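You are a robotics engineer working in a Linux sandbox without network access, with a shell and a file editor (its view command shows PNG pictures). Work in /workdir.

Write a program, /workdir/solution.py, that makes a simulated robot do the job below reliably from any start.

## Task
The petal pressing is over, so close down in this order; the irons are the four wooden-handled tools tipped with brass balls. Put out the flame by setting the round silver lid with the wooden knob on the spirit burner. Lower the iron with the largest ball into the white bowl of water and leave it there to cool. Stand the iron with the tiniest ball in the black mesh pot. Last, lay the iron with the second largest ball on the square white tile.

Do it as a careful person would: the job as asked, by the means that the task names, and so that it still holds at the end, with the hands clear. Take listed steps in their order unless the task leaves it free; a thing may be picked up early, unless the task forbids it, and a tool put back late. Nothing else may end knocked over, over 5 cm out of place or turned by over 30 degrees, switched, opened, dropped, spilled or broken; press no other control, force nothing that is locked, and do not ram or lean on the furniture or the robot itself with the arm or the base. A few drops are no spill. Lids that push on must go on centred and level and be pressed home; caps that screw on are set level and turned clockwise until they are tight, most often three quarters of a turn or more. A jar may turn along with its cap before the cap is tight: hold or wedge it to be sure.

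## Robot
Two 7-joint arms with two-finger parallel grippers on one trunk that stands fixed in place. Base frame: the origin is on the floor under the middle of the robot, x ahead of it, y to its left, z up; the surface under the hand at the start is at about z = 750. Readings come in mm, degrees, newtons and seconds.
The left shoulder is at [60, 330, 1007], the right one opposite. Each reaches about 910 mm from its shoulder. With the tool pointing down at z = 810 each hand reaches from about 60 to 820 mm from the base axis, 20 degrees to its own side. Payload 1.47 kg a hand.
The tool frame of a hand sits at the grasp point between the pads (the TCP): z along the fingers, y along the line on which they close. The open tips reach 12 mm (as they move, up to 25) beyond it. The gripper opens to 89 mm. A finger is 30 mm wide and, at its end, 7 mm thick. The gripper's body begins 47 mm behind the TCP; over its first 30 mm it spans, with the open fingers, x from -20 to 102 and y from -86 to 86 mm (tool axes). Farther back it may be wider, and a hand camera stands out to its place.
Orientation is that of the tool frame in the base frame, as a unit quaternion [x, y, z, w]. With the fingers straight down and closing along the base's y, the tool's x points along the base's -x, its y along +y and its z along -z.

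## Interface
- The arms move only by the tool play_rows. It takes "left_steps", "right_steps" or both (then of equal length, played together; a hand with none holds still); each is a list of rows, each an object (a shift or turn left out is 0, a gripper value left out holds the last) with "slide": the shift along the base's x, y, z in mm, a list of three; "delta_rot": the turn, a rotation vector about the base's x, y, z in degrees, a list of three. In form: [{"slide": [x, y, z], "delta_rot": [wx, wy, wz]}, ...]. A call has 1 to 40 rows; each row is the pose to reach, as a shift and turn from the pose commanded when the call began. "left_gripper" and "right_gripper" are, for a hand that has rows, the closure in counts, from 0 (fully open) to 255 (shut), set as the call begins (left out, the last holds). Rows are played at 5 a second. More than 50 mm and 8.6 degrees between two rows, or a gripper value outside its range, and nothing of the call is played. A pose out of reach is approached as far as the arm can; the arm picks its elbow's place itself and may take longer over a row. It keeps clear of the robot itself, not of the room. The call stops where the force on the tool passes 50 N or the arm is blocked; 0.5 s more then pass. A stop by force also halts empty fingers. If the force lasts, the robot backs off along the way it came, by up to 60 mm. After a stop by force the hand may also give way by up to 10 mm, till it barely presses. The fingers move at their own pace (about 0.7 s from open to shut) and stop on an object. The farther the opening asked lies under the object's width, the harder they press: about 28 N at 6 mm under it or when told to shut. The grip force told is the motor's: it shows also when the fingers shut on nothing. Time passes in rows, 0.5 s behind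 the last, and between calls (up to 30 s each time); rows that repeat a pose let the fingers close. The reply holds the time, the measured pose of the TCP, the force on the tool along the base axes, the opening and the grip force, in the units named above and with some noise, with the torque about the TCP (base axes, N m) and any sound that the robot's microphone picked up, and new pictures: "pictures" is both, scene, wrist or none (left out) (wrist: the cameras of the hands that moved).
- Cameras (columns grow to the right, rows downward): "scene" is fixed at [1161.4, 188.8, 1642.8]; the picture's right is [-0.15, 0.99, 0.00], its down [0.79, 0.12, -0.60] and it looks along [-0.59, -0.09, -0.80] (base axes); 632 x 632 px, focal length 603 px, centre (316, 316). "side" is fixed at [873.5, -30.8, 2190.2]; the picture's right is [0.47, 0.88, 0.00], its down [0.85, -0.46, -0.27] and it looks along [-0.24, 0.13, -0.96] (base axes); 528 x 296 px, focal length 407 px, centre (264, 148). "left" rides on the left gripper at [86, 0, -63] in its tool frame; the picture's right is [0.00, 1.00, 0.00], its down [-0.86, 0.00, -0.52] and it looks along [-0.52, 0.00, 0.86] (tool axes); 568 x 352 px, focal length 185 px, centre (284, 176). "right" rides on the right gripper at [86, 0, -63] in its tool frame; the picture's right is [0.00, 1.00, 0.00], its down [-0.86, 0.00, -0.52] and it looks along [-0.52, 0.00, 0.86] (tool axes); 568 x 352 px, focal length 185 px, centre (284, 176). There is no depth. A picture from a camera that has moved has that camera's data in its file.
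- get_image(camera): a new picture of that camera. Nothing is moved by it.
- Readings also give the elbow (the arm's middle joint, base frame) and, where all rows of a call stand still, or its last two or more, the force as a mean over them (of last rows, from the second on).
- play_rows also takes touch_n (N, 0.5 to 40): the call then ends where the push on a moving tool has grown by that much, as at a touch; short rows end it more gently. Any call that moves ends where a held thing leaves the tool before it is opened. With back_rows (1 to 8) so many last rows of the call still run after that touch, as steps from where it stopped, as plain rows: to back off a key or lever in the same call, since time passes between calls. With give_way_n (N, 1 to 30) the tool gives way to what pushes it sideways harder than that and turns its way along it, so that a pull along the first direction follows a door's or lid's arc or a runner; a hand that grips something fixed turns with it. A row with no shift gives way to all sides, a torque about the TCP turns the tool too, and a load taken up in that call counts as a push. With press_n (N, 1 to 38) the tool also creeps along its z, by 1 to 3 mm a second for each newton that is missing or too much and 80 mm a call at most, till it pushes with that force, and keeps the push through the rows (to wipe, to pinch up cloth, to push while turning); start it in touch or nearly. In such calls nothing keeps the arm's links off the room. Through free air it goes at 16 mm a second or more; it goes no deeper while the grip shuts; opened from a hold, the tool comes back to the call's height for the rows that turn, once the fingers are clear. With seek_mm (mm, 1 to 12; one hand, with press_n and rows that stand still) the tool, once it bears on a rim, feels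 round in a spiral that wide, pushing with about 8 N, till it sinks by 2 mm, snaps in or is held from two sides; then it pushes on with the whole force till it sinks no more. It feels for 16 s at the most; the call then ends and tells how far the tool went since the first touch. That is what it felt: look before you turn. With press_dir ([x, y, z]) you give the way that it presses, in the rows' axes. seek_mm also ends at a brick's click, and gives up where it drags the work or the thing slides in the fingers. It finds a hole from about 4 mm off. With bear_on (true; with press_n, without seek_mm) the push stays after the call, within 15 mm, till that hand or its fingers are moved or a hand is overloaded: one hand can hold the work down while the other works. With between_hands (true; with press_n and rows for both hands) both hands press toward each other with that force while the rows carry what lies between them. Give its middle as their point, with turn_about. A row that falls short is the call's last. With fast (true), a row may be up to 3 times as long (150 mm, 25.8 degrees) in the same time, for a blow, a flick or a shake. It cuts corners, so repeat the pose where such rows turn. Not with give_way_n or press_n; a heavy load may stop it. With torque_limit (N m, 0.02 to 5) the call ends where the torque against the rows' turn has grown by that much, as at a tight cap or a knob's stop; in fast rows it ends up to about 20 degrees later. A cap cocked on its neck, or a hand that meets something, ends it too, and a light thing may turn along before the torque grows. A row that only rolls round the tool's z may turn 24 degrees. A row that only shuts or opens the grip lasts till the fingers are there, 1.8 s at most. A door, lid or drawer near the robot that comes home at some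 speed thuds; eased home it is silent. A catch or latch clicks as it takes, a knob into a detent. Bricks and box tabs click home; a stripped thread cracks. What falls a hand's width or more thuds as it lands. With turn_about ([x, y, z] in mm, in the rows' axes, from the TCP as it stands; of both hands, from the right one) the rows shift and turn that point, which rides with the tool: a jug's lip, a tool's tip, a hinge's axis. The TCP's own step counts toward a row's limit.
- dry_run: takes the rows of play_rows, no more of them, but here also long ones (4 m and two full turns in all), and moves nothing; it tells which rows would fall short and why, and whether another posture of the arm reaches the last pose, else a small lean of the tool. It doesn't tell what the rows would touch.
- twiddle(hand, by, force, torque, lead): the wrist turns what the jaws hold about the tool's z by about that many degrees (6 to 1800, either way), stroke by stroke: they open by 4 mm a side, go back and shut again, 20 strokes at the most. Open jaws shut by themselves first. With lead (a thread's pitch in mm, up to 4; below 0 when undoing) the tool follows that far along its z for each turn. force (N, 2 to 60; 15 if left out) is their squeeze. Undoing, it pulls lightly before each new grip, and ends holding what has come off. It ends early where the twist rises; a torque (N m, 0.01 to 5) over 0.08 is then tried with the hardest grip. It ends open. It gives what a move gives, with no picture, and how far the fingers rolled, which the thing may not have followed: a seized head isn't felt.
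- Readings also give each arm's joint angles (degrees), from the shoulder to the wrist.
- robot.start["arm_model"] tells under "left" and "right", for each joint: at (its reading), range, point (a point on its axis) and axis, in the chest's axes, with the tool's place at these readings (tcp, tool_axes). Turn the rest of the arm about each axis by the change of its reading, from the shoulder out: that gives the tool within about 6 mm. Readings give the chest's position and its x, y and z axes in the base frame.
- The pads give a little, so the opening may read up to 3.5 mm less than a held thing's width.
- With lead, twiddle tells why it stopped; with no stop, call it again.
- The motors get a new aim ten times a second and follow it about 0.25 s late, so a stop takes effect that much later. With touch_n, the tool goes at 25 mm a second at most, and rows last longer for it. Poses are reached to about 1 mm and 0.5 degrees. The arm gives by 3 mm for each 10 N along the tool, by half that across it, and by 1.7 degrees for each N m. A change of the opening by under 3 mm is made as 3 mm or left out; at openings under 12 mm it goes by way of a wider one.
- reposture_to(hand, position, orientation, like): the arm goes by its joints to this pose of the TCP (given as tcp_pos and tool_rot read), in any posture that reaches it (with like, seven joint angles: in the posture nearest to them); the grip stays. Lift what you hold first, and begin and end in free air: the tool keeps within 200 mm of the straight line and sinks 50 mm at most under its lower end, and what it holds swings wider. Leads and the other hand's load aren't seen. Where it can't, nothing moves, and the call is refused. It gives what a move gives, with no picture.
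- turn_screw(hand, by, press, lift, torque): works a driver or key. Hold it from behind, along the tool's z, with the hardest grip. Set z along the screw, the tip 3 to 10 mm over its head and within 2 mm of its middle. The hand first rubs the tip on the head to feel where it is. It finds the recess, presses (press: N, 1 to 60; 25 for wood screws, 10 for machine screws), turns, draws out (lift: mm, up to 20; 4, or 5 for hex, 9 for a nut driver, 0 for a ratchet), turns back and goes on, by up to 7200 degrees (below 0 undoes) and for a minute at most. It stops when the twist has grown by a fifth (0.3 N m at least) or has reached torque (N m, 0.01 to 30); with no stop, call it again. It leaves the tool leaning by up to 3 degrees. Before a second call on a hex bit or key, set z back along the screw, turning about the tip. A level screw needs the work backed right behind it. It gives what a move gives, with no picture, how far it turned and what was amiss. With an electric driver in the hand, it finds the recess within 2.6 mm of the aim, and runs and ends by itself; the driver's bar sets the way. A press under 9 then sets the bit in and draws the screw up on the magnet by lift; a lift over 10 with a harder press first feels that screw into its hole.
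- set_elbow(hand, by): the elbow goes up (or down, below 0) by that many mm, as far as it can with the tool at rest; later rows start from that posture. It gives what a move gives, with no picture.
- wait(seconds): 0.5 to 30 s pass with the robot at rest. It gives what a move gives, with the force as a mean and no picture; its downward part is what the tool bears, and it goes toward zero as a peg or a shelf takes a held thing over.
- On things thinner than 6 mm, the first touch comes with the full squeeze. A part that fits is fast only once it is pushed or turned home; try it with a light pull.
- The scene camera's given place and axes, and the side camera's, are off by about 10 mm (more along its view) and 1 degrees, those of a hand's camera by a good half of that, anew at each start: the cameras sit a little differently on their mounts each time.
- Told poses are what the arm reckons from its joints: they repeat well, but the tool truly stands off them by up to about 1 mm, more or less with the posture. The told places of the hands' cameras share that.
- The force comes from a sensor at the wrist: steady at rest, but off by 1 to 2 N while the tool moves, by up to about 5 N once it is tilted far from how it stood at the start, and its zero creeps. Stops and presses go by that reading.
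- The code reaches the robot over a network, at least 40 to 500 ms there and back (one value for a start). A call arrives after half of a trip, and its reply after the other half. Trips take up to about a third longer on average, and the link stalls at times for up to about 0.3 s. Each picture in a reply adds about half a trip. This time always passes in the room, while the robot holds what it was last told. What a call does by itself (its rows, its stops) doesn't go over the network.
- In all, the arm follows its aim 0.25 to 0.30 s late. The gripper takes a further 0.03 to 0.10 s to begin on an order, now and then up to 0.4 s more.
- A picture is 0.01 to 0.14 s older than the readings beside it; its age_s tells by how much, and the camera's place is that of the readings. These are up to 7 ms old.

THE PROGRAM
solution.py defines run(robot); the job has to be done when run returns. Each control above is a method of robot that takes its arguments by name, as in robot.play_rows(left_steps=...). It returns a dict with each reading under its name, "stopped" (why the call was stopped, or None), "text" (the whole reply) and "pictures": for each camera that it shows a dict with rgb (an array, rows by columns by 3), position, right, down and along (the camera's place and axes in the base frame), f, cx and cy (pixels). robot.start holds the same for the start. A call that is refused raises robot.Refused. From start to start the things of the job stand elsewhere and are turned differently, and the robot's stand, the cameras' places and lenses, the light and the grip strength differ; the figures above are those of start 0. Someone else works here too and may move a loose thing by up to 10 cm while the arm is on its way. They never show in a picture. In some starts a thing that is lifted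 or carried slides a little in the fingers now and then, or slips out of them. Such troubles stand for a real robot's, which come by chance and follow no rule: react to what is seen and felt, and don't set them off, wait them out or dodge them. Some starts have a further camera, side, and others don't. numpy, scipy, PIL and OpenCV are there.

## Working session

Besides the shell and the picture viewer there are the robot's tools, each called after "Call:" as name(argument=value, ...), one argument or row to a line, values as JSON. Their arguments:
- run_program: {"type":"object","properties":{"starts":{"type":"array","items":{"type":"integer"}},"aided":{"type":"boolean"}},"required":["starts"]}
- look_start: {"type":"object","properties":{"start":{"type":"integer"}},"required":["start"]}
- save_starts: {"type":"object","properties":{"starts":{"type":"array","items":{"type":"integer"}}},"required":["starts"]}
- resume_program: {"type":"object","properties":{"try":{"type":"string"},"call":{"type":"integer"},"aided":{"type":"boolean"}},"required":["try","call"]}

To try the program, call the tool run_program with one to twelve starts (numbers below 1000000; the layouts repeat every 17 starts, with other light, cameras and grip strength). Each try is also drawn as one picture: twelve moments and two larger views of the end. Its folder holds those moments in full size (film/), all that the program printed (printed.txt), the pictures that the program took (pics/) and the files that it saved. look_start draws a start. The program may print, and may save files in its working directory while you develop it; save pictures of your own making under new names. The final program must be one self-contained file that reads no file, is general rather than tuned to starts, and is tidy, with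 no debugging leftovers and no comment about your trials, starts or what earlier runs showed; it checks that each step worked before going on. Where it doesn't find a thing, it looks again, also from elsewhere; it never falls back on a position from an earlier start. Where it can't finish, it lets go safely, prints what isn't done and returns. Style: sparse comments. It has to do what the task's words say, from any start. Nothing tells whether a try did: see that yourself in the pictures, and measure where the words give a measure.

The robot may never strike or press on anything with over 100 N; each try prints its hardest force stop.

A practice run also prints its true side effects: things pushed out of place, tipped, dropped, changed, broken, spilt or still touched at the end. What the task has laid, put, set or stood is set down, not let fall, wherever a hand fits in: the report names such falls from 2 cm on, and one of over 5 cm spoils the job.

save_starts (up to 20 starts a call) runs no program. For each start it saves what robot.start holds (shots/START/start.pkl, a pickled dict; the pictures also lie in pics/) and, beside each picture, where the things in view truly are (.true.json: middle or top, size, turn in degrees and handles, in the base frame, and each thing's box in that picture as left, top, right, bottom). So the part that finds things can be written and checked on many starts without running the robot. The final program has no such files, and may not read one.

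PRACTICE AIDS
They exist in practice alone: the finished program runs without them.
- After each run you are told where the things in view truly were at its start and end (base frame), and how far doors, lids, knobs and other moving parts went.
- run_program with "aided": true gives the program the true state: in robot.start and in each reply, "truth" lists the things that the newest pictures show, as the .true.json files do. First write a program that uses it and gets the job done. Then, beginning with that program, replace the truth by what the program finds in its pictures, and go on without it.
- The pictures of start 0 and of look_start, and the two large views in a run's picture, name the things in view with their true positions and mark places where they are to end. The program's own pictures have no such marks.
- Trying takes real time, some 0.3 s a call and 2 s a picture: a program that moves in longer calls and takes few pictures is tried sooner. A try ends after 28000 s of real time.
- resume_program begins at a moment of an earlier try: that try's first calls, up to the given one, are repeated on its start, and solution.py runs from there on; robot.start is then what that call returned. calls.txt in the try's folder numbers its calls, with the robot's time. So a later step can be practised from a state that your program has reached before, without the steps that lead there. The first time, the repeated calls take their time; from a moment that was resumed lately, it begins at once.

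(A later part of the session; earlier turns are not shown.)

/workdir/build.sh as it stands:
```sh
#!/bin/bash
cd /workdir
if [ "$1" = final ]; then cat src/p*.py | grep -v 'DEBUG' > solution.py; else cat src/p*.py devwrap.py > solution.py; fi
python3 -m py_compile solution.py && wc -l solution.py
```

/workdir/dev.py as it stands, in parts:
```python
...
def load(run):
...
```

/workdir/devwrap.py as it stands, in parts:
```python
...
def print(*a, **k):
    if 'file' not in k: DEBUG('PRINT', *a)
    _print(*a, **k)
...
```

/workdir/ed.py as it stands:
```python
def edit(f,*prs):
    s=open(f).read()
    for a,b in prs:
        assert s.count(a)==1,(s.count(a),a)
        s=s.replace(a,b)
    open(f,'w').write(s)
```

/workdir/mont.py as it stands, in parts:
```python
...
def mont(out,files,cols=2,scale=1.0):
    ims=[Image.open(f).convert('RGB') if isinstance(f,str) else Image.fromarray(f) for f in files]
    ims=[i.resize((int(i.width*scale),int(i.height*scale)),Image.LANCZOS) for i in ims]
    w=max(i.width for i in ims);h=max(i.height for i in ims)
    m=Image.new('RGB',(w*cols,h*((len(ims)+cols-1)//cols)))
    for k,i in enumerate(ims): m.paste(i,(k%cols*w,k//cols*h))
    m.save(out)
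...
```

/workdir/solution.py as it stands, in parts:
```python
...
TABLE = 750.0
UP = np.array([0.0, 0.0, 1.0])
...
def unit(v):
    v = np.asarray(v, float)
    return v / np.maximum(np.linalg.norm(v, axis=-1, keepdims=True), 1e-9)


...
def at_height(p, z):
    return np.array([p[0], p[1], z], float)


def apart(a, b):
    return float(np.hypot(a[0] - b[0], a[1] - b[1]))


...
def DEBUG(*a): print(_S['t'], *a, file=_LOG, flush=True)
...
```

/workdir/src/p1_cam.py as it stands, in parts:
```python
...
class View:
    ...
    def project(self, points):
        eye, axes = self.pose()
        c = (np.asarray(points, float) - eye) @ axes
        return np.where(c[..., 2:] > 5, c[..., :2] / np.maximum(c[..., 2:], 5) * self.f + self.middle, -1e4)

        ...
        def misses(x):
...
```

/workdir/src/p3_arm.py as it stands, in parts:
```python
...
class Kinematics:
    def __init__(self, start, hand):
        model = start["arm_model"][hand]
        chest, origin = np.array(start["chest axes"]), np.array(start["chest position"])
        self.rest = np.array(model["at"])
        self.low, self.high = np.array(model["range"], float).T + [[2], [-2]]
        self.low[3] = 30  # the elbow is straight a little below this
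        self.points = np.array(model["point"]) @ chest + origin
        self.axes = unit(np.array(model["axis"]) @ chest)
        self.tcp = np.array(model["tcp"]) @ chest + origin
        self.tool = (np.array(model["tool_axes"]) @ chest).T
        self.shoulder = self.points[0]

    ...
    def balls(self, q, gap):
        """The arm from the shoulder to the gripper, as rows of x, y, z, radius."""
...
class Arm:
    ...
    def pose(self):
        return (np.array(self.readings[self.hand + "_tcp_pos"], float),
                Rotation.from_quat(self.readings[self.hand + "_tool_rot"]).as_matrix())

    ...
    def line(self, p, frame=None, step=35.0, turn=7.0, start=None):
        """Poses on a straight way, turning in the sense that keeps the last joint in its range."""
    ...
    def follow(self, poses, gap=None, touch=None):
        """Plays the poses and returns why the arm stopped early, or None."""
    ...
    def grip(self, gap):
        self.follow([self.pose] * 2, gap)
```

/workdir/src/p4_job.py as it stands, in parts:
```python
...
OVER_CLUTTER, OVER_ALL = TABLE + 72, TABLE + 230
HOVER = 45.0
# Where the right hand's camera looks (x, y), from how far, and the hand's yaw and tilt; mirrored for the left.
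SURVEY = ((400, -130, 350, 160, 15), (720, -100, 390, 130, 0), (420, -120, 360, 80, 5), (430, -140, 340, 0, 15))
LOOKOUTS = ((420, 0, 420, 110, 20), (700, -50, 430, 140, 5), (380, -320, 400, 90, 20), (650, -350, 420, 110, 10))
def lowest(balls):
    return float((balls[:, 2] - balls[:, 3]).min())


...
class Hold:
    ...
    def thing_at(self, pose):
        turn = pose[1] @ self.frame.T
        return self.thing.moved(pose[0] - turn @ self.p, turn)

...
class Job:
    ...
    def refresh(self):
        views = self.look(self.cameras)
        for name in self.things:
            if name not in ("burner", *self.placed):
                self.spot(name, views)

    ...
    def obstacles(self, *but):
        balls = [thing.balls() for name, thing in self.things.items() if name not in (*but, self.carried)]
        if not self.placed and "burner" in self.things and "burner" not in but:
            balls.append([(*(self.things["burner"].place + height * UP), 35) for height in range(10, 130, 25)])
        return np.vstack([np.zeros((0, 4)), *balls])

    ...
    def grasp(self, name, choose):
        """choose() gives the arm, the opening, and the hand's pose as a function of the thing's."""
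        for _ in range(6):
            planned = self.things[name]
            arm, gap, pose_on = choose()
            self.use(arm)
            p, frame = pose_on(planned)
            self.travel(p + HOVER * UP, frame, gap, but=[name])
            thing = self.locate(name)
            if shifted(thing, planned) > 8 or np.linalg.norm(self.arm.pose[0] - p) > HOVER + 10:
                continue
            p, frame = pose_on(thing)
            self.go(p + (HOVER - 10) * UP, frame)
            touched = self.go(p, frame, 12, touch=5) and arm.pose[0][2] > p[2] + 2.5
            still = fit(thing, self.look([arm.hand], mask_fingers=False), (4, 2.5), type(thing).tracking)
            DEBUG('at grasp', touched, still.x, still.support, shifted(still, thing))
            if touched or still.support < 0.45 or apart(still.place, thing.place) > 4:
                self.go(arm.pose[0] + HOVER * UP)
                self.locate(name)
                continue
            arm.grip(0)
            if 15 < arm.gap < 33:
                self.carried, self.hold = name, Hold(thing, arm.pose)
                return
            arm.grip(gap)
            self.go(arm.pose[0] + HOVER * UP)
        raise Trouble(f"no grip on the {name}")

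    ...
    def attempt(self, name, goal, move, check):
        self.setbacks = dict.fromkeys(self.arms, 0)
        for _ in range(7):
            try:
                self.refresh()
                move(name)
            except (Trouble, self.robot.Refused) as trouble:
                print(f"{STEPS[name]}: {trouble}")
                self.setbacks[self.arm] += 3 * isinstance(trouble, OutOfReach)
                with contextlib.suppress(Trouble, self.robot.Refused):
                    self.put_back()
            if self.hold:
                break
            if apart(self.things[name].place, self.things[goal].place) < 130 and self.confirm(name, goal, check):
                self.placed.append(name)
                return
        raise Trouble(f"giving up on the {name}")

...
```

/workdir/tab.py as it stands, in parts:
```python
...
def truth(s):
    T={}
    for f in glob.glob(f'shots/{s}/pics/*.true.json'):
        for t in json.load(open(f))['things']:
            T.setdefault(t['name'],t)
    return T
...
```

```bash
cd /workdir && cat dev.py mont.py | head -90; python3 -c "
import pickle
s=pickle.load(open('runs/009_start22/shots.pkl','rb'))
print(s['start']['arm_model']['left']['range'])
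for i in range(48,58): print(i, s['shots'][i]['cam'], s['shots'][i]['tag'])
"
```

```text
import numpy as np,pickle,glob,time,sys,os
np.set_printoptions(precision=1,suppress=True,linewidth=170)
def DEBUG(*a):
    if os.environ.get('V'): print(*a)
for f in sorted(glob.glob('/workdir/src/p*.py')): exec(compile(open(f).read(),f,'exec'),globals())
from mont import mont
def load(run):
    d=sorted(glob.glob(f'/workdir/runs/{run}*'))[0]
    D=pickle.load(open(d+'/shots.pkl','rb')); C={}; V=[]
    for k,(m,g) in (D['cams'] or {}).items(): C[k]=Camera(k); C[k].mount=m; C[k].gains=g
    for s in D['shots']:
        s['rgb']=cv2.imdecode(s['rgb'],1); v=View(C.setdefault(s['cam'],Camera(s['cam'])),s)
        v.clear=np.unpackbits(s['clear'])[:v.clear.size].reshape(v.clear.shape).astype(np.float32)
        v.name=s['cam']; v.tag=s['tag']; v.state=s['state']; v.truth=s['truth']; v.s=s; v.index=len(V)
        v.things={k:(Iron if k in IRONS else KINDS[k])(x) for k,x in s['things'].items()}; V.append(v)
    return V
def overlay(v,th,size=None,k=160,reach=2.5,extra=()):
    size=size or {Iron:125,Lid:50,Burner:50,Bowl:75,Pot:90,Tile:150}[type(th)]
    c=th.place-(UP*45 if type(th) is Pot else 0); p=v.project(c); h=size/v.pixel_size(c)
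    M=np.array([[k/h,0,k-p[0]*k/h],[0,k/h,k-p[1]*k/h]]); im=cv2.warpAffine(v.rgb*(.6+.4*v.clear[...,None]),M,(2*k,2*k),flags=cv2.INTER_CUBIC).clip(0,255).astype(np.uint8)
    def dot(q,col): q=M@np.append(q,1); cv2.circle(im,(int(round(q[0])),int(round(q[1]))),1,col,-1)
    for t in (th,*extra):
        for g in t.outline(v.pose()[0]):
            for q in v.project(g[1]): dot(q,(0,255,0))
    e=edges_near(v,th,reach)
    for q,cl in zip(e[0],e[2]):
        if cl>.3: dot(q,(255,0,255))
    return im
import sys
from PIL import Image
def mont(out,files,cols=2,scale=1.0):
    ims=[Image.open(f).convert('RGB') if isinstance(f,str) else Image.fromarray(f) for f in files]
    ims=[i.resize((int(i.width*scale),int(i.height*scale)),Image.LANCZOS) for i in ims]
    w=max(i.width for i in ims);h=max(i.height for i in ims)
    m=Image.new('RGB',(w*cols,h*((len(ims)+cols-1)//cols)))
    for k,i in enumerate(ims): m.paste(i,(k%cols*w,k//cols*h))
    m.save(out)
if __name__=='__main__': mont(sys.argv[1],sys.argv[4:],int(sys.argv[2]),float(sys.argv[3]))
[[-175.0, 175.0], [-116.0, 118.0], [-175.0, 175.0], [-3.0, 181.0], [-175.0, 175.0], [-95.0, 178.0], [-175.0, 175.0]]
48 left stand_in_pot/grasp/locate
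49 left stand_in_pot/grasp
50 scene refresh
51 left refresh
52 right refresh
53 scene stand_in_pot/grasp/locate
54 left stand_in_pot/grasp/locate
55 left stand_in_pot/grasp
56 scene stand_in_pot/grasp/locate
57 left stand_in_pot/grasp/locate
```

```bash
cd /workdir && python3 -c "
from dev import *
V=load('009_start22')
mont('v/a.png',[V[i].s['rgb'] for i in (48,51,54,55)],2,1.2)
for k,t in V[55].truth.items():
    if 'iron' in k: print(k,t.get('centre'),t['yaw'])
"
```

```text
large ball iron [466.0, -22.0, 821.0] -165.0
tiny ball iron [334.0, 244.0, 763.0] 85.0
medium ball iron [373.0, 222.0, 764.0] 87.0
small ball iron [578.0, -185.0, 763.0] 93.0
```

View /workdir/v/a.png

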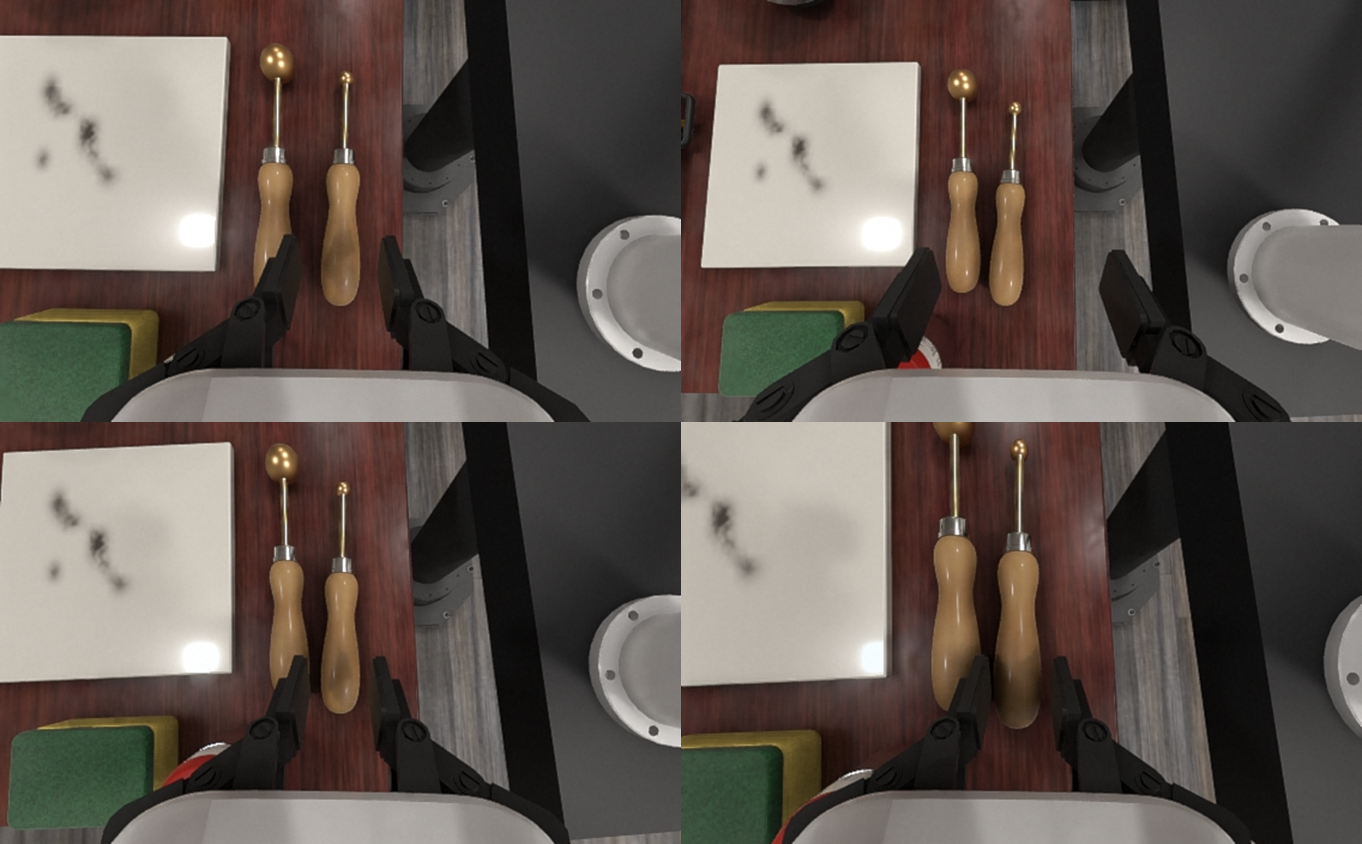

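```bash
cd /workdir && cat src/p1_cam.py; sed -n 260,400p src/p2_things.py
```

```text
# ---------------------------------------------------------------- cameras

class Grid:
    """A square raster on a level plane, rows along x and columns along y."""

    def __init__(self, low, high, step):
        self.low, self.step = np.array(low[:2], float), step
        self.shape = tuple(int(n) for n in (np.array(high[:2]) - self.low) / step + 1)

    def points(self, z):
        spots = np.indices(self.shape).transpose(1, 2, 0) * self.step + self.low
        return np.dstack([spots, np.full(self.shape, z)])

    def place(self, row, col, z):
        return np.array([self.low[0] + row * self.step, self.low[1] + col * self.step, z])

    def cell(self, p):
        return tuple(np.round((np.asarray(p[:2]) - self.low) / self.step).astype(int))


WORKSPACE = Grid((100, -660), (1100, 660), 2.0)


class Camera:
    """What is learnt about one camera: its mount's error (shift, turn, in its own axes) and colour gains."""

    def __init__(self, name):
        self.name, self.mount, self.gains = name, np.zeros(6), np.ones(3, np.float32)


class View:
    """One picture, less what the fingers (open by gap) and the blockers (balls) hide."""

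    def __init__(self, camera, picture, gap=None, blockers=()):
        self.camera = camera
        self.rgb = np.asarray(picture["rgb"], np.float32)
        self.f, self.middle = picture["f"], np.array([picture["cx"], picture["cy"]]) - 0.5
        axes = np.column_stack([picture["right"], picture["down"], picture["along"]])
        self.told = np.array(picture["position"], float), Rotation.from_matrix(axes).as_matrix()
        self.clear = np.ones(self.rgb.shape[:2], np.float32)
        if gap is not None:
            self._mask_fingers(gap)
        for centre, radius in blockers:
            self._mask_ball(centre, radius)

    def pose(self, mount=None):
        mount = self.camera.mount if mount is None else mount
        return self.told[0] + self.told[1] @ mount[:3], self.told[1] @ rot(mount[3:])

    def project(self, points):
        eye, axes = self.pose()
        c = (np.asarray(points, float) - eye) @ axes
        return np.where(c[..., 2:] > 5, c[..., :2] / np.maximum(c[..., 2:], 5) * self.f + self.middle, -1e4)

    def sample(self, layer, pixels):
        pixels = np.asarray(pixels, np.float32)
        return cv2.remap(layer, pixels[..., 0], pixels[..., 1], cv2.INTER_LINEAR)

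    def sees(self, points):
        return self.sample(self.clear, self.project(points)[None])[0] > 0.99

    def from_above(self, layer, grid, z):
        pixels = self.project(grid.points(z))
        return self.sample(layer, pixels), self.sample(self.clear, pixels) > 0.99

    def pixel_size(self, p):
        eye, axes = self.pose()
        return max((p - eye) @ axes[:, 2], 1.0) / self.f

    def layers(self):
        """How much each pixel looks like each material, from 0 to 1."""
        r, g, b = cv2.split(cv2.GaussianBlur(self.rgb, (0, 0), 0.55) * self.camera.gains)
        yellow, red = (g - b) / (g + b + 25), (r - g) / (r + g + 10)
        wood = ramp(yellow, 0.035, 0.125) * ramp(red, -0.04, 0.02) * ramp(red, 0.36, 0.26)
        grey = ramp(red, 0.19, 0.06) * (1 - wood)
        return {"wood": wood, "grey": grey, "pale": ramp(np.minimum(g, b), 60, 190) * (1 - wood),
                "black": grey * ramp(g, 110, 75) * ramp(red, -0.2, -0.1),
                "blue": ramp(yellow, -0.07, -0.17) * ramp(red, -0.2, -0.1) * ramp(red, 0.25, 0.15)}

    def _mask_fingers(self, gap):
        s = gap / 89
        outline = np.array([(-6 + 74 * s, 12 + 16 * s), (26 + 88 * s, 12 + 16 * s), (50 + 110 * s, 70 + 15 * s),
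                            (170 + 90 * s, 150), (190 + 90 * s, 180), (-6 + 105 * s, 180), (-6 + 70 * s, 90)])
        for side in (-1, 1):
            corners = outline * (side, 1) * self.f / 185 + self.middle
            cv2.fillPoly(self.clear, [corners.astype(np.int32)], 0)
        self.clear[-28:] = 0

    def _mask_ball(self, centre, radius):
        eye = self.pose()[0]
        ray = unit(centre - eye)
        a = unit(np.cross(ray, [0.3, 0.5, 0.8]))
        turn = np.linspace(0, 2 * np.pi, 16)[:, None]
        ring = self.project(centre + radius * (np.cos(turn) * a + np.sin(turn) * np.cross(ray, a)))
        if np.abs(ring).max() < 5000:
            cv2.fillPoly(self.clear, [ring.astype(np.int32)], 0)


def balance_colours(views):
    """Sets each camera's gains so that the table's wood, the reddest half of its views, looks the same."""
    grid = Grid((250, -400), (900, 400), 6.0)
    for camera in {view.camera for view in views}:
        tops = [view.from_above(view.rgb, grid, TABLE) for view in views if view.camera is camera]
        pixels = np.concatenate([top[seen] for top, seen in tops])
        red = (pixels[:, 0] - pixels[:, 1]) / (pixels[:, 0] + pixels[:, 1] + 10)
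        if len(pixels) > 200:
            camera.gains = np.float32([80, 47, 45]) / np.median(pixels[red > np.median(red)], axis=0)


def texture_tracks(views, reach):
    """Patches of the table top that several views share, as lists of (view index, pixel)."""
    grid, half, maps = WORKSPACE, 9, []
    for view in views:
        top, seen = view.from_above(np.log(view.rgb.mean(2) + 20), grid, TABLE + 3)
        eye = view.pose()[0]
        seen &= np.linalg.norm(grid.points(TABLE)[..., :2] - eye[:2], axis=2) < 1.35 * (eye[2] - TABLE)
        top = cv2.GaussianBlur(top, (0, 0), 0.9) - cv2.GaussianBlur(top, (0, 0), 4)
        maps.append((top, cv2.erode(seen.astype(np.uint8), np.ones((2 * half + 7,) * 2), borderValue=0)))
    margin, tracks = half + reach, []
    taken = np.zeros(grid.shape, np.uint8)
    taken[margin:-margin, margin:-margin] = 1
    for i, (top, seen) in enumerate(maps):
        corners = cv2.goodFeaturesToTrack(np.tanh(top * 15), 350, 0.01, 10, mask=seen & taken, blockSize=11)
        for col, row in [] if corners is None else corners[:, 0].astype(int):
            patch = top[row - half:row + half + 1, col - half:col + half + 1]
            track = [(i, grid.place(row, col, TABLE + 3))]
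            for j, (other, other_seen) in enumerate(maps):
                if j == i or not other_seen[row, col]:
                    continue
                area = other[row - margin:row + margin + 1, col - margin:col + margin + 1]
                score = cv2.matchTemplate(area, patch, cv2.TM_CCOEFF_NORMED)
                r, c = np.unravel_index(score.argmax(), score.shape)
                if score[r, c] < 0.75 or min(r, c) == 0 or max(r, c) == 2 * reach:
                    continue
                s = score[r - 1:r + 2, c - 1:c + 2].astype(float)
                mixed = (s[2, 2] + s[0, 0] - s[0, 2] - s[2, 0]) / 4
                curve = np.array([[s[0, 1] + s[2, 1] - 2 * s[1, 1], mixed], [mixed, s[1, 0] + s[1, 2] - 2 * s[1, 1]]])
                if np.linalg.eigvalsh(curve)[1] > -0.025:
                    continue
                dr, dc = np.linalg.solve(curve, [s[0, 1] - s[2, 1], s[1, 0] - s[1, 2]]) / 2
                track.append((j, grid.place(row + r - reach + dr, col + c - reach + dc, TABLE + 3)))
            if len(track) > 1:
                tracks.append([(j, views[j].project(p)) for j, p in track])
                cv2.circle(taken, (int(col), int(row)), 7, 0, -1)
    return tracks


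def calibrate(views):
    """Corrects the camera mounts so that all views agree on the table's texture; returns the misfit in mm."""
    cameras = list(dict.fromkeys(view.camera for view in views))
    spread = np.concatenate([[6, 6, 6, 0.7, 0.7, 0.7] if camera.name in HANDS else [10, 10, 20, 1, 1, 1]
                             for camera in cameras])
    misfit = np.inf
    for reach, tolerance in ((22, 3.0), (7, 1.0), (5, 0.6)):
        tracks = texture_tracks(views, reach)
        if len(tracks) < 30:
            return np.inf
        which = np.array([j for track in tracks for j, _ in track])
        point = np.array([k for k, track in enumerate(tracks) for _ in track])
        rays = np.array([np.append((px - views[j].middle) / views[j].f, 1) for track in tracks for j, px in track])
        weight = np.ones(len(which))

        def misses(x):
            poses = [view.pose(x.reshape(-1, 6)[cameras.index(view.camera)]) for view in views]
            eyes = np.array([p[0] for p in poses])[which]
            d = np.einsum("nij,nj->ni", np.array([p[1] for p in poses])[which], rays)
            slope = d[:, :2] / d[:, 2:]
            hit = eyes[:, :2] + slope * (TABLE - eyes[:, 2:])
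            total = np.bincount(point, weight)
            for a in (hit, slope):
                for k in (0, 1):
                    a[:, k] -= (np.bincount(point, weight * a[:, k]) / total)[point]
            firmness = np.bincount(point, weight * (slope ** 2).sum(1))
            height = -np.bincount(point, weight * (slope * hit).sum(1)) / (firmness + 1e-3)
            return hit + slope * height[point, None], height, firmness

        def residuals(x):
            miss, height, _ = misses(x)
            return np.concatenate([(miss * np.sqrt(weight)[:, None]).ravel(), height * on_table, 2 * x / spread])

        x = np.concatenate([camera.mount for camera in cameras])
        for scale in (6, 3, 1.5, 1, 1):
            miss, height, firmness = misses(x)
            weight = 1 / (1 + (miss ** 2).sum(1) / (scale * tolerance) ** 2) ** 2 + 1e-6
            on_table = 0.3 * np.sqrt(np.minimum(firmness, 1)) / (1 + (height / (2 * scale * tolerance)) ** 2)
            x = least_squares(residuals, x, x_scale=spread, max_nfev=4).x
        for camera, mount in zip(cameras, x.reshape(-1, 6)):
            camera.mount = mount
        miss, height, firmness = misses(x)
        misfit = float(np.median(np.linalg.norm(miss, axis=1)))
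        DEBUG('calib', reach, len(tracks), np.bincount(which), round(misfit, 2), np.histogram(height[firmness > .1], np.arange(-6, 14, 1))[0])
    return misfit


    scale = view.pixel_size(thing.place)
    span = float(np.clip(reach / scale, 2, 20))
    steps = np.arange(-int(2 * span) - 5, int(2 * span) + 6) / 2
    found = []
    for layer, points, normals in thing.outline(view.pose()[0]):
        pixels = view.project(points)
        across = unit(view.project(points + 0.5 * normals) - pixels)
        lines = pixels[:, None] + steps[:, None] * across[:, None]
        inside, colour = view.sample(view.layers[layer], lines), view.sample(view.rgb, lines) * view.camera.gains
        change = np.linalg.norm(ndimage.gaussian_filter1d(colour, 1.2, axis=1, order=1), axis=2)[:, 4:-4]
        clarity = np.maximum(inside[:, 1:-7] - inside[:, 8:], thing.any_edge * ramp(change, 3, 12))
        offsets = steps[4:-4]
        best = (clarity * np.sqrt(change) * np.exp(-0.5 * (offsets / span) ** 2)).argmax(1)
        near = (np.abs(offsets - offsets[best, None]) <= 1) * change ** 3 + 1e-9
        offset = (near * offsets).sum(1) / near.sum(1)
        seen = view.sample(view.clear, pixels[:, None] + np.array([[-2], [2]]) * across[:, None]).min(1) > 0.99
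        found.append((pixels + offset[:, None] * across, across, clarity[np.arange(len(best)), best] * seen, seen))
    return [np.concatenate(part) for part in zip(*found)]


def fit(thing, views, reaches=(8, 4, 2.5), spread=None):
    """Moves the thing's outline onto the edges in the views. support is the share of it that is borne out."""
    kind, guess = type(thing), thing.x
    spread = np.array(kind.spread if spread is None else spread, float)

    def misses(x):
        parts = []
        for view, (targets, across, _, _) in zip(views, edges):
            points = np.vstack([part[1] for part in kind(x).outline(view.pose()[0])])
            parts.append(((view.project(points) - targets) * across).sum(1))
        return np.concatenate(parts)

    def residuals(x):
        return np.concatenate([misses(x) * weight, (x - guess) / spread])

    for reach in reaches:
        edges = [edges_near(view, thing, reach) for view in views]
        clarity, seen = (np.concatenate([edge[i] for edge in edges]) for i in (2, 3))
        scale = np.concatenate([np.full(len(e[2]), view.pixel_size(thing.place)) for view, e in zip(views, edges)])
        x = thing.x
        for tolerance in (reach, reach / 2, reach / 4):
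            weight = ramp(clarity, 0.15, 0.7) / (1 + (misses(x) / np.maximum(tolerance / scale, 1)) ** 2)
            base = residuals(x)
            slopes = np.column_stack([(residuals(x + 0.01 * d) - base) / 0.01 for d in np.diag(spread)])
            x = x - spread * np.linalg.lstsq(slopes, base, rcond=None)[0]
        thing = kind(x)
    agrees = (clarity > 0.3) & (np.abs(misses(thing.x)) < np.maximum(1.2, 1.5 / scale))
    thing.seen = seen.sum() * len(views) / len(seen)
    thing.support = agrees.sum() / max(seen.sum(), 1) if thing.seen > 0.3 else 0.0
    return thing


def candidates(kind, views, grid, count):
    """The best places and turns for a kind of thing in the views, merged from above."""
    @functools.cache
    def merged(layer, height):
        total, weights = np.zeros(grid.shape), np.zeros(grid.shape)
        for view in views:
            top, seen = view.from_above(view.layers[layer], grid, kind.level + height)
            total += top * seen
            weights += seen
        return (total + 0.005) / (weights + 0.01)

    def agreement(probe, cells, turn):
        layer, present, height, offsets = probe
        shifts = np.round(offsets @ rot(UP * turn)[:2, :2].T / grid.step).astype(int)
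        rows, cols = np.clip(cells[:, None] + shifts, 0, np.array(grid.shape) - 1).transpose(2, 0, 1)
        share = merged(layer, height)[rows, cols].mean(1)
        return share if present else 1 - share

    probes = kind.probes()
    cells = np.indices(grid.shape).reshape(2, -1).T
    first = agreement(("wood", 1, 0, circle(4, 6)) if kind is Iron else (*probes[0][:3], probes[0][3][::3]), cells, 0)
    unseen = np.abs(first - 0.5) < 1e-6
    cells = cells[(first > kind.least) & ~unseen]
    if not len(cells):
        return []
    scores = np.array([np.prod([agreement(probe, cells, turn) for probe in probes], axis=0) for turn in kind.turns])
    turns, scores, found = np.array(kind.turns)[scores.argmax(0)], scores.max(0), []
    while len(found) < count and scores.max() > 0.05:
        i = scores.argmax()
        found.append(kind.at(grid.place(*cells[i], 0), turns[i]))
        found[-1].score = scores[i]  # DEBUG
        scores[np.linalg.norm(cells - cells[i], axis=1) * grid.step < 22] = 0
    return found


def iron_contrast(places, axes, radii, views):
    """For many irons at once: how well each outline divides wood and brass from the rest."""
    stations = np.linspace(18, 102, 8)
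    sides = [(s, r * t, 0, t) for s, r in zip(stations, np.interp(stations, *Iron.PROFILE.T)) for t in (-1, 1)]
    ends = [(s, t, n, 0) for s, n in ((1, -1), (109, 1)) for t in (-4, 0, 4)]
    outline = np.tile(np.array(sides + ends + [(Iron.SHAFT_END, 0, *n) for n in circle(-1, 14)[2:-1]]), (len(radii), 1, 1))
    outline[:, -11:, :2] += radii[:, None, None] * (outline[:, -11:, 2:] + (1, 0))
    total = np.zeros(len(radii))
    for view in views:
        basis = np.stack([axes, unit(np.cross(axes, places - view.pose()[0]))], 1)
        inner, outer = (view.project(places[:, None] + (outline[..., :2] - (Iron.NECK, 0) + d * outline[..., 2:]) @ basis)
                        for d in (-2.5, 3.5))
        wood = view.layers["wood"]
        total += ((view.sample(wood, inner) - view.sample(wood, outer)) * view.sample(view.clear, outer)).sum(1)
    return total


def size_ball(iron, views):
    radii = np.arange(3.0, 26.0)
    contrast = iron_contrast(np.tile(iron.place, (len(radii), 1)), np.tile(iron.axis, (len(radii), 1)), radii, views)
    return Iron([*iron.x[:5], radii[contrast.argmax()]])


def best_iron(places, axes, radius, views):
    """Fits the likeliest of many poses of a known iron."""
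    places, axes = np.array(places), np.array(axes)
    contrast, fits = iron_contrast(places, axes, np.full(len(axes), radius), views), []
    for _ in range(3):
        i = contrast.argmax()
        fits.append(fit(Iron.along(places[i], axes[i], radius), views, spread=(5, 5, 5, 8, 8, 0.1)))
        contrast[(np.linalg.norm(places - places[i], axis=1) < 8) & (axes @ axes[i] > 0.995)] = -np.inf
    return max(fits, key=lambda iron: iron.support * iron.seen)


def find(kind, views, grid=WORKSPACE):
    """All things of a kind that the views bear out, the best first."""
    fits = []
    for guess in candidates(kind, views, grid, 7 if kind is Iron else 3):
        near = [view for view in views if view.sees(ring(guess.place, 40)[0]).any()]
        near = sorted(near, key=lambda view: np.linalg.norm(view.pose()[0] - guess.place) / view.f)[:6]
        if near:
            score = guess.score  # DEBUG
            if kind is Iron:
                guess = size_ball(fit(size_ball(guess, near), near, (6,)), near)
            fits.append(fit(guess, near))
            DEBUG('    cand', kind.__name__, fits[-1].x, round(score, 2), round(fits[-1].support, 2), round(fits[-1].seen, 2))
    found = []
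    for thing in sorted(fits, key=lambda thing: -thing.support):
        if thing.support >= kind.enough and all(apart(thing.place, other.place) > 20 for other in found):
            found.append(thing)
    return found
```

```bash
cd /workdir && python3 - <<'E'
from ed import edit
edit('src/p3_arm.py',("self.low[3] = 30  # the elbow is straight a little below this","self.low[3], self.high[3] = 30, 174  # the elbow is straight a little below and folded shut a little above"))
edit('src/p4_job.py',("""            if touched or still.support < 0.45 or apart(still.place, thing.place) > 4:
""","""            if touched:
                arm.grip(gap + 14)  # eases a close neighbour aside
            if touched or still.support < 0.45 or apart(still.place, thing.place) > 4:
"""),
("        for _ in range(7):\n            try:\n                self.refresh()","        for _ in range(ATTEMPTS):\n            try:\n                self.refresh()"),
("HOVER = 45.0\n","HOVER = 45.0\nATTEMPTS = 14\n"))
edit('src/p1_cam.py',("""        miss, height, firmness = misses(x)
        misfit = float(np.median(np.linalg.norm(miss, axis=1)))
""","""        misfit = float(np.median(np.linalg.norm(misses(x)[0], axis=1)))
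"""),
("""    outline = np.tile""","""    outline = np.tile""") if False else ("        ring = self.project(centre + radius","        ring = self.project(centre + radius"))
E
cat > faults.py <<'E'


import random
_play = Job.play; _F = {}
def _p(self, poses, gap=None, touch=None):
    name = self.carried
    if self.hold and name not in _F:
        rng = _F.setdefault('rng', random.Random(str(self.robot.start['left_tcp_pos'])))
        if MODE == 'lift' and lowest(self.hold.thing_at(poses[-1]).balls()) > TABLE + 30:
            _F[name] = 1
            part = [q for q in poses if lowest(self.hold.thing_at(q).balls()) < TABLE + (25 if name == 'large iron' else 45)]
            self.arm.follow(part)
            th = self.things[name]; b = th.balls()[:, :]; ob = self.obstacles()
            ob = ob[ob[:, 2] < TABLE + 30]
            d = np.linalg.norm(b[:, None, :3] - ob[None, :, :3], axis=2) - b[:, None, 3] - ob[None, :, 3]
            i, j = np.unravel_index(d.argmin(), d.shape)
            shift = unit(at_height(ob[j, :3] - b[i, :3], 0)) * min(d.min() + rng.uniform(-4, 4), 35)
            self.arm.follow(self.arm.line(self.arm.pose[0] + shift, None, 10))
            DEBUG('PRINT FAULT', name, shift, d.min())
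            self.arm.grip(50); self.arm.follow(self.arm.line(self.arm.pose[0] + 20 * UP)); self.arm.grip(0)
            poses = [self.arm.pose]
        elif MODE == 'any':
            k = _F.setdefault(name + '#', rng.randrange(2, 6)); _F[name + '#'] = k - 1
            if k == 0:
                _F[name] = 1
                self.arm.follow(poses[:rng.randrange(len(poses)) + 1], None, touch)
                DEBUG('PRINT FAULT', name, self.arm.pose[0])
                self.arm.grip(60); self.robot.wait(seconds=1); self.arm.grip(0)
                poses = [self.arm.pose]
                if self.arm.gap > 8: self.arm.grip(60); self.arm.follow(self.arm.line(self.arm.pose[0] - 60 * self.arm.pose[1][:, 2])); self.arm.grip(0); poses = [self.arm.pose]
    return _play(self, poses, gap, touch)
Job.play = _p
E
./build.sh; (echo "MODE='lift'"; cat faults.py) >> solution.py; python3 -m py_compile solution.py
```

```text
1610 solution.py
```

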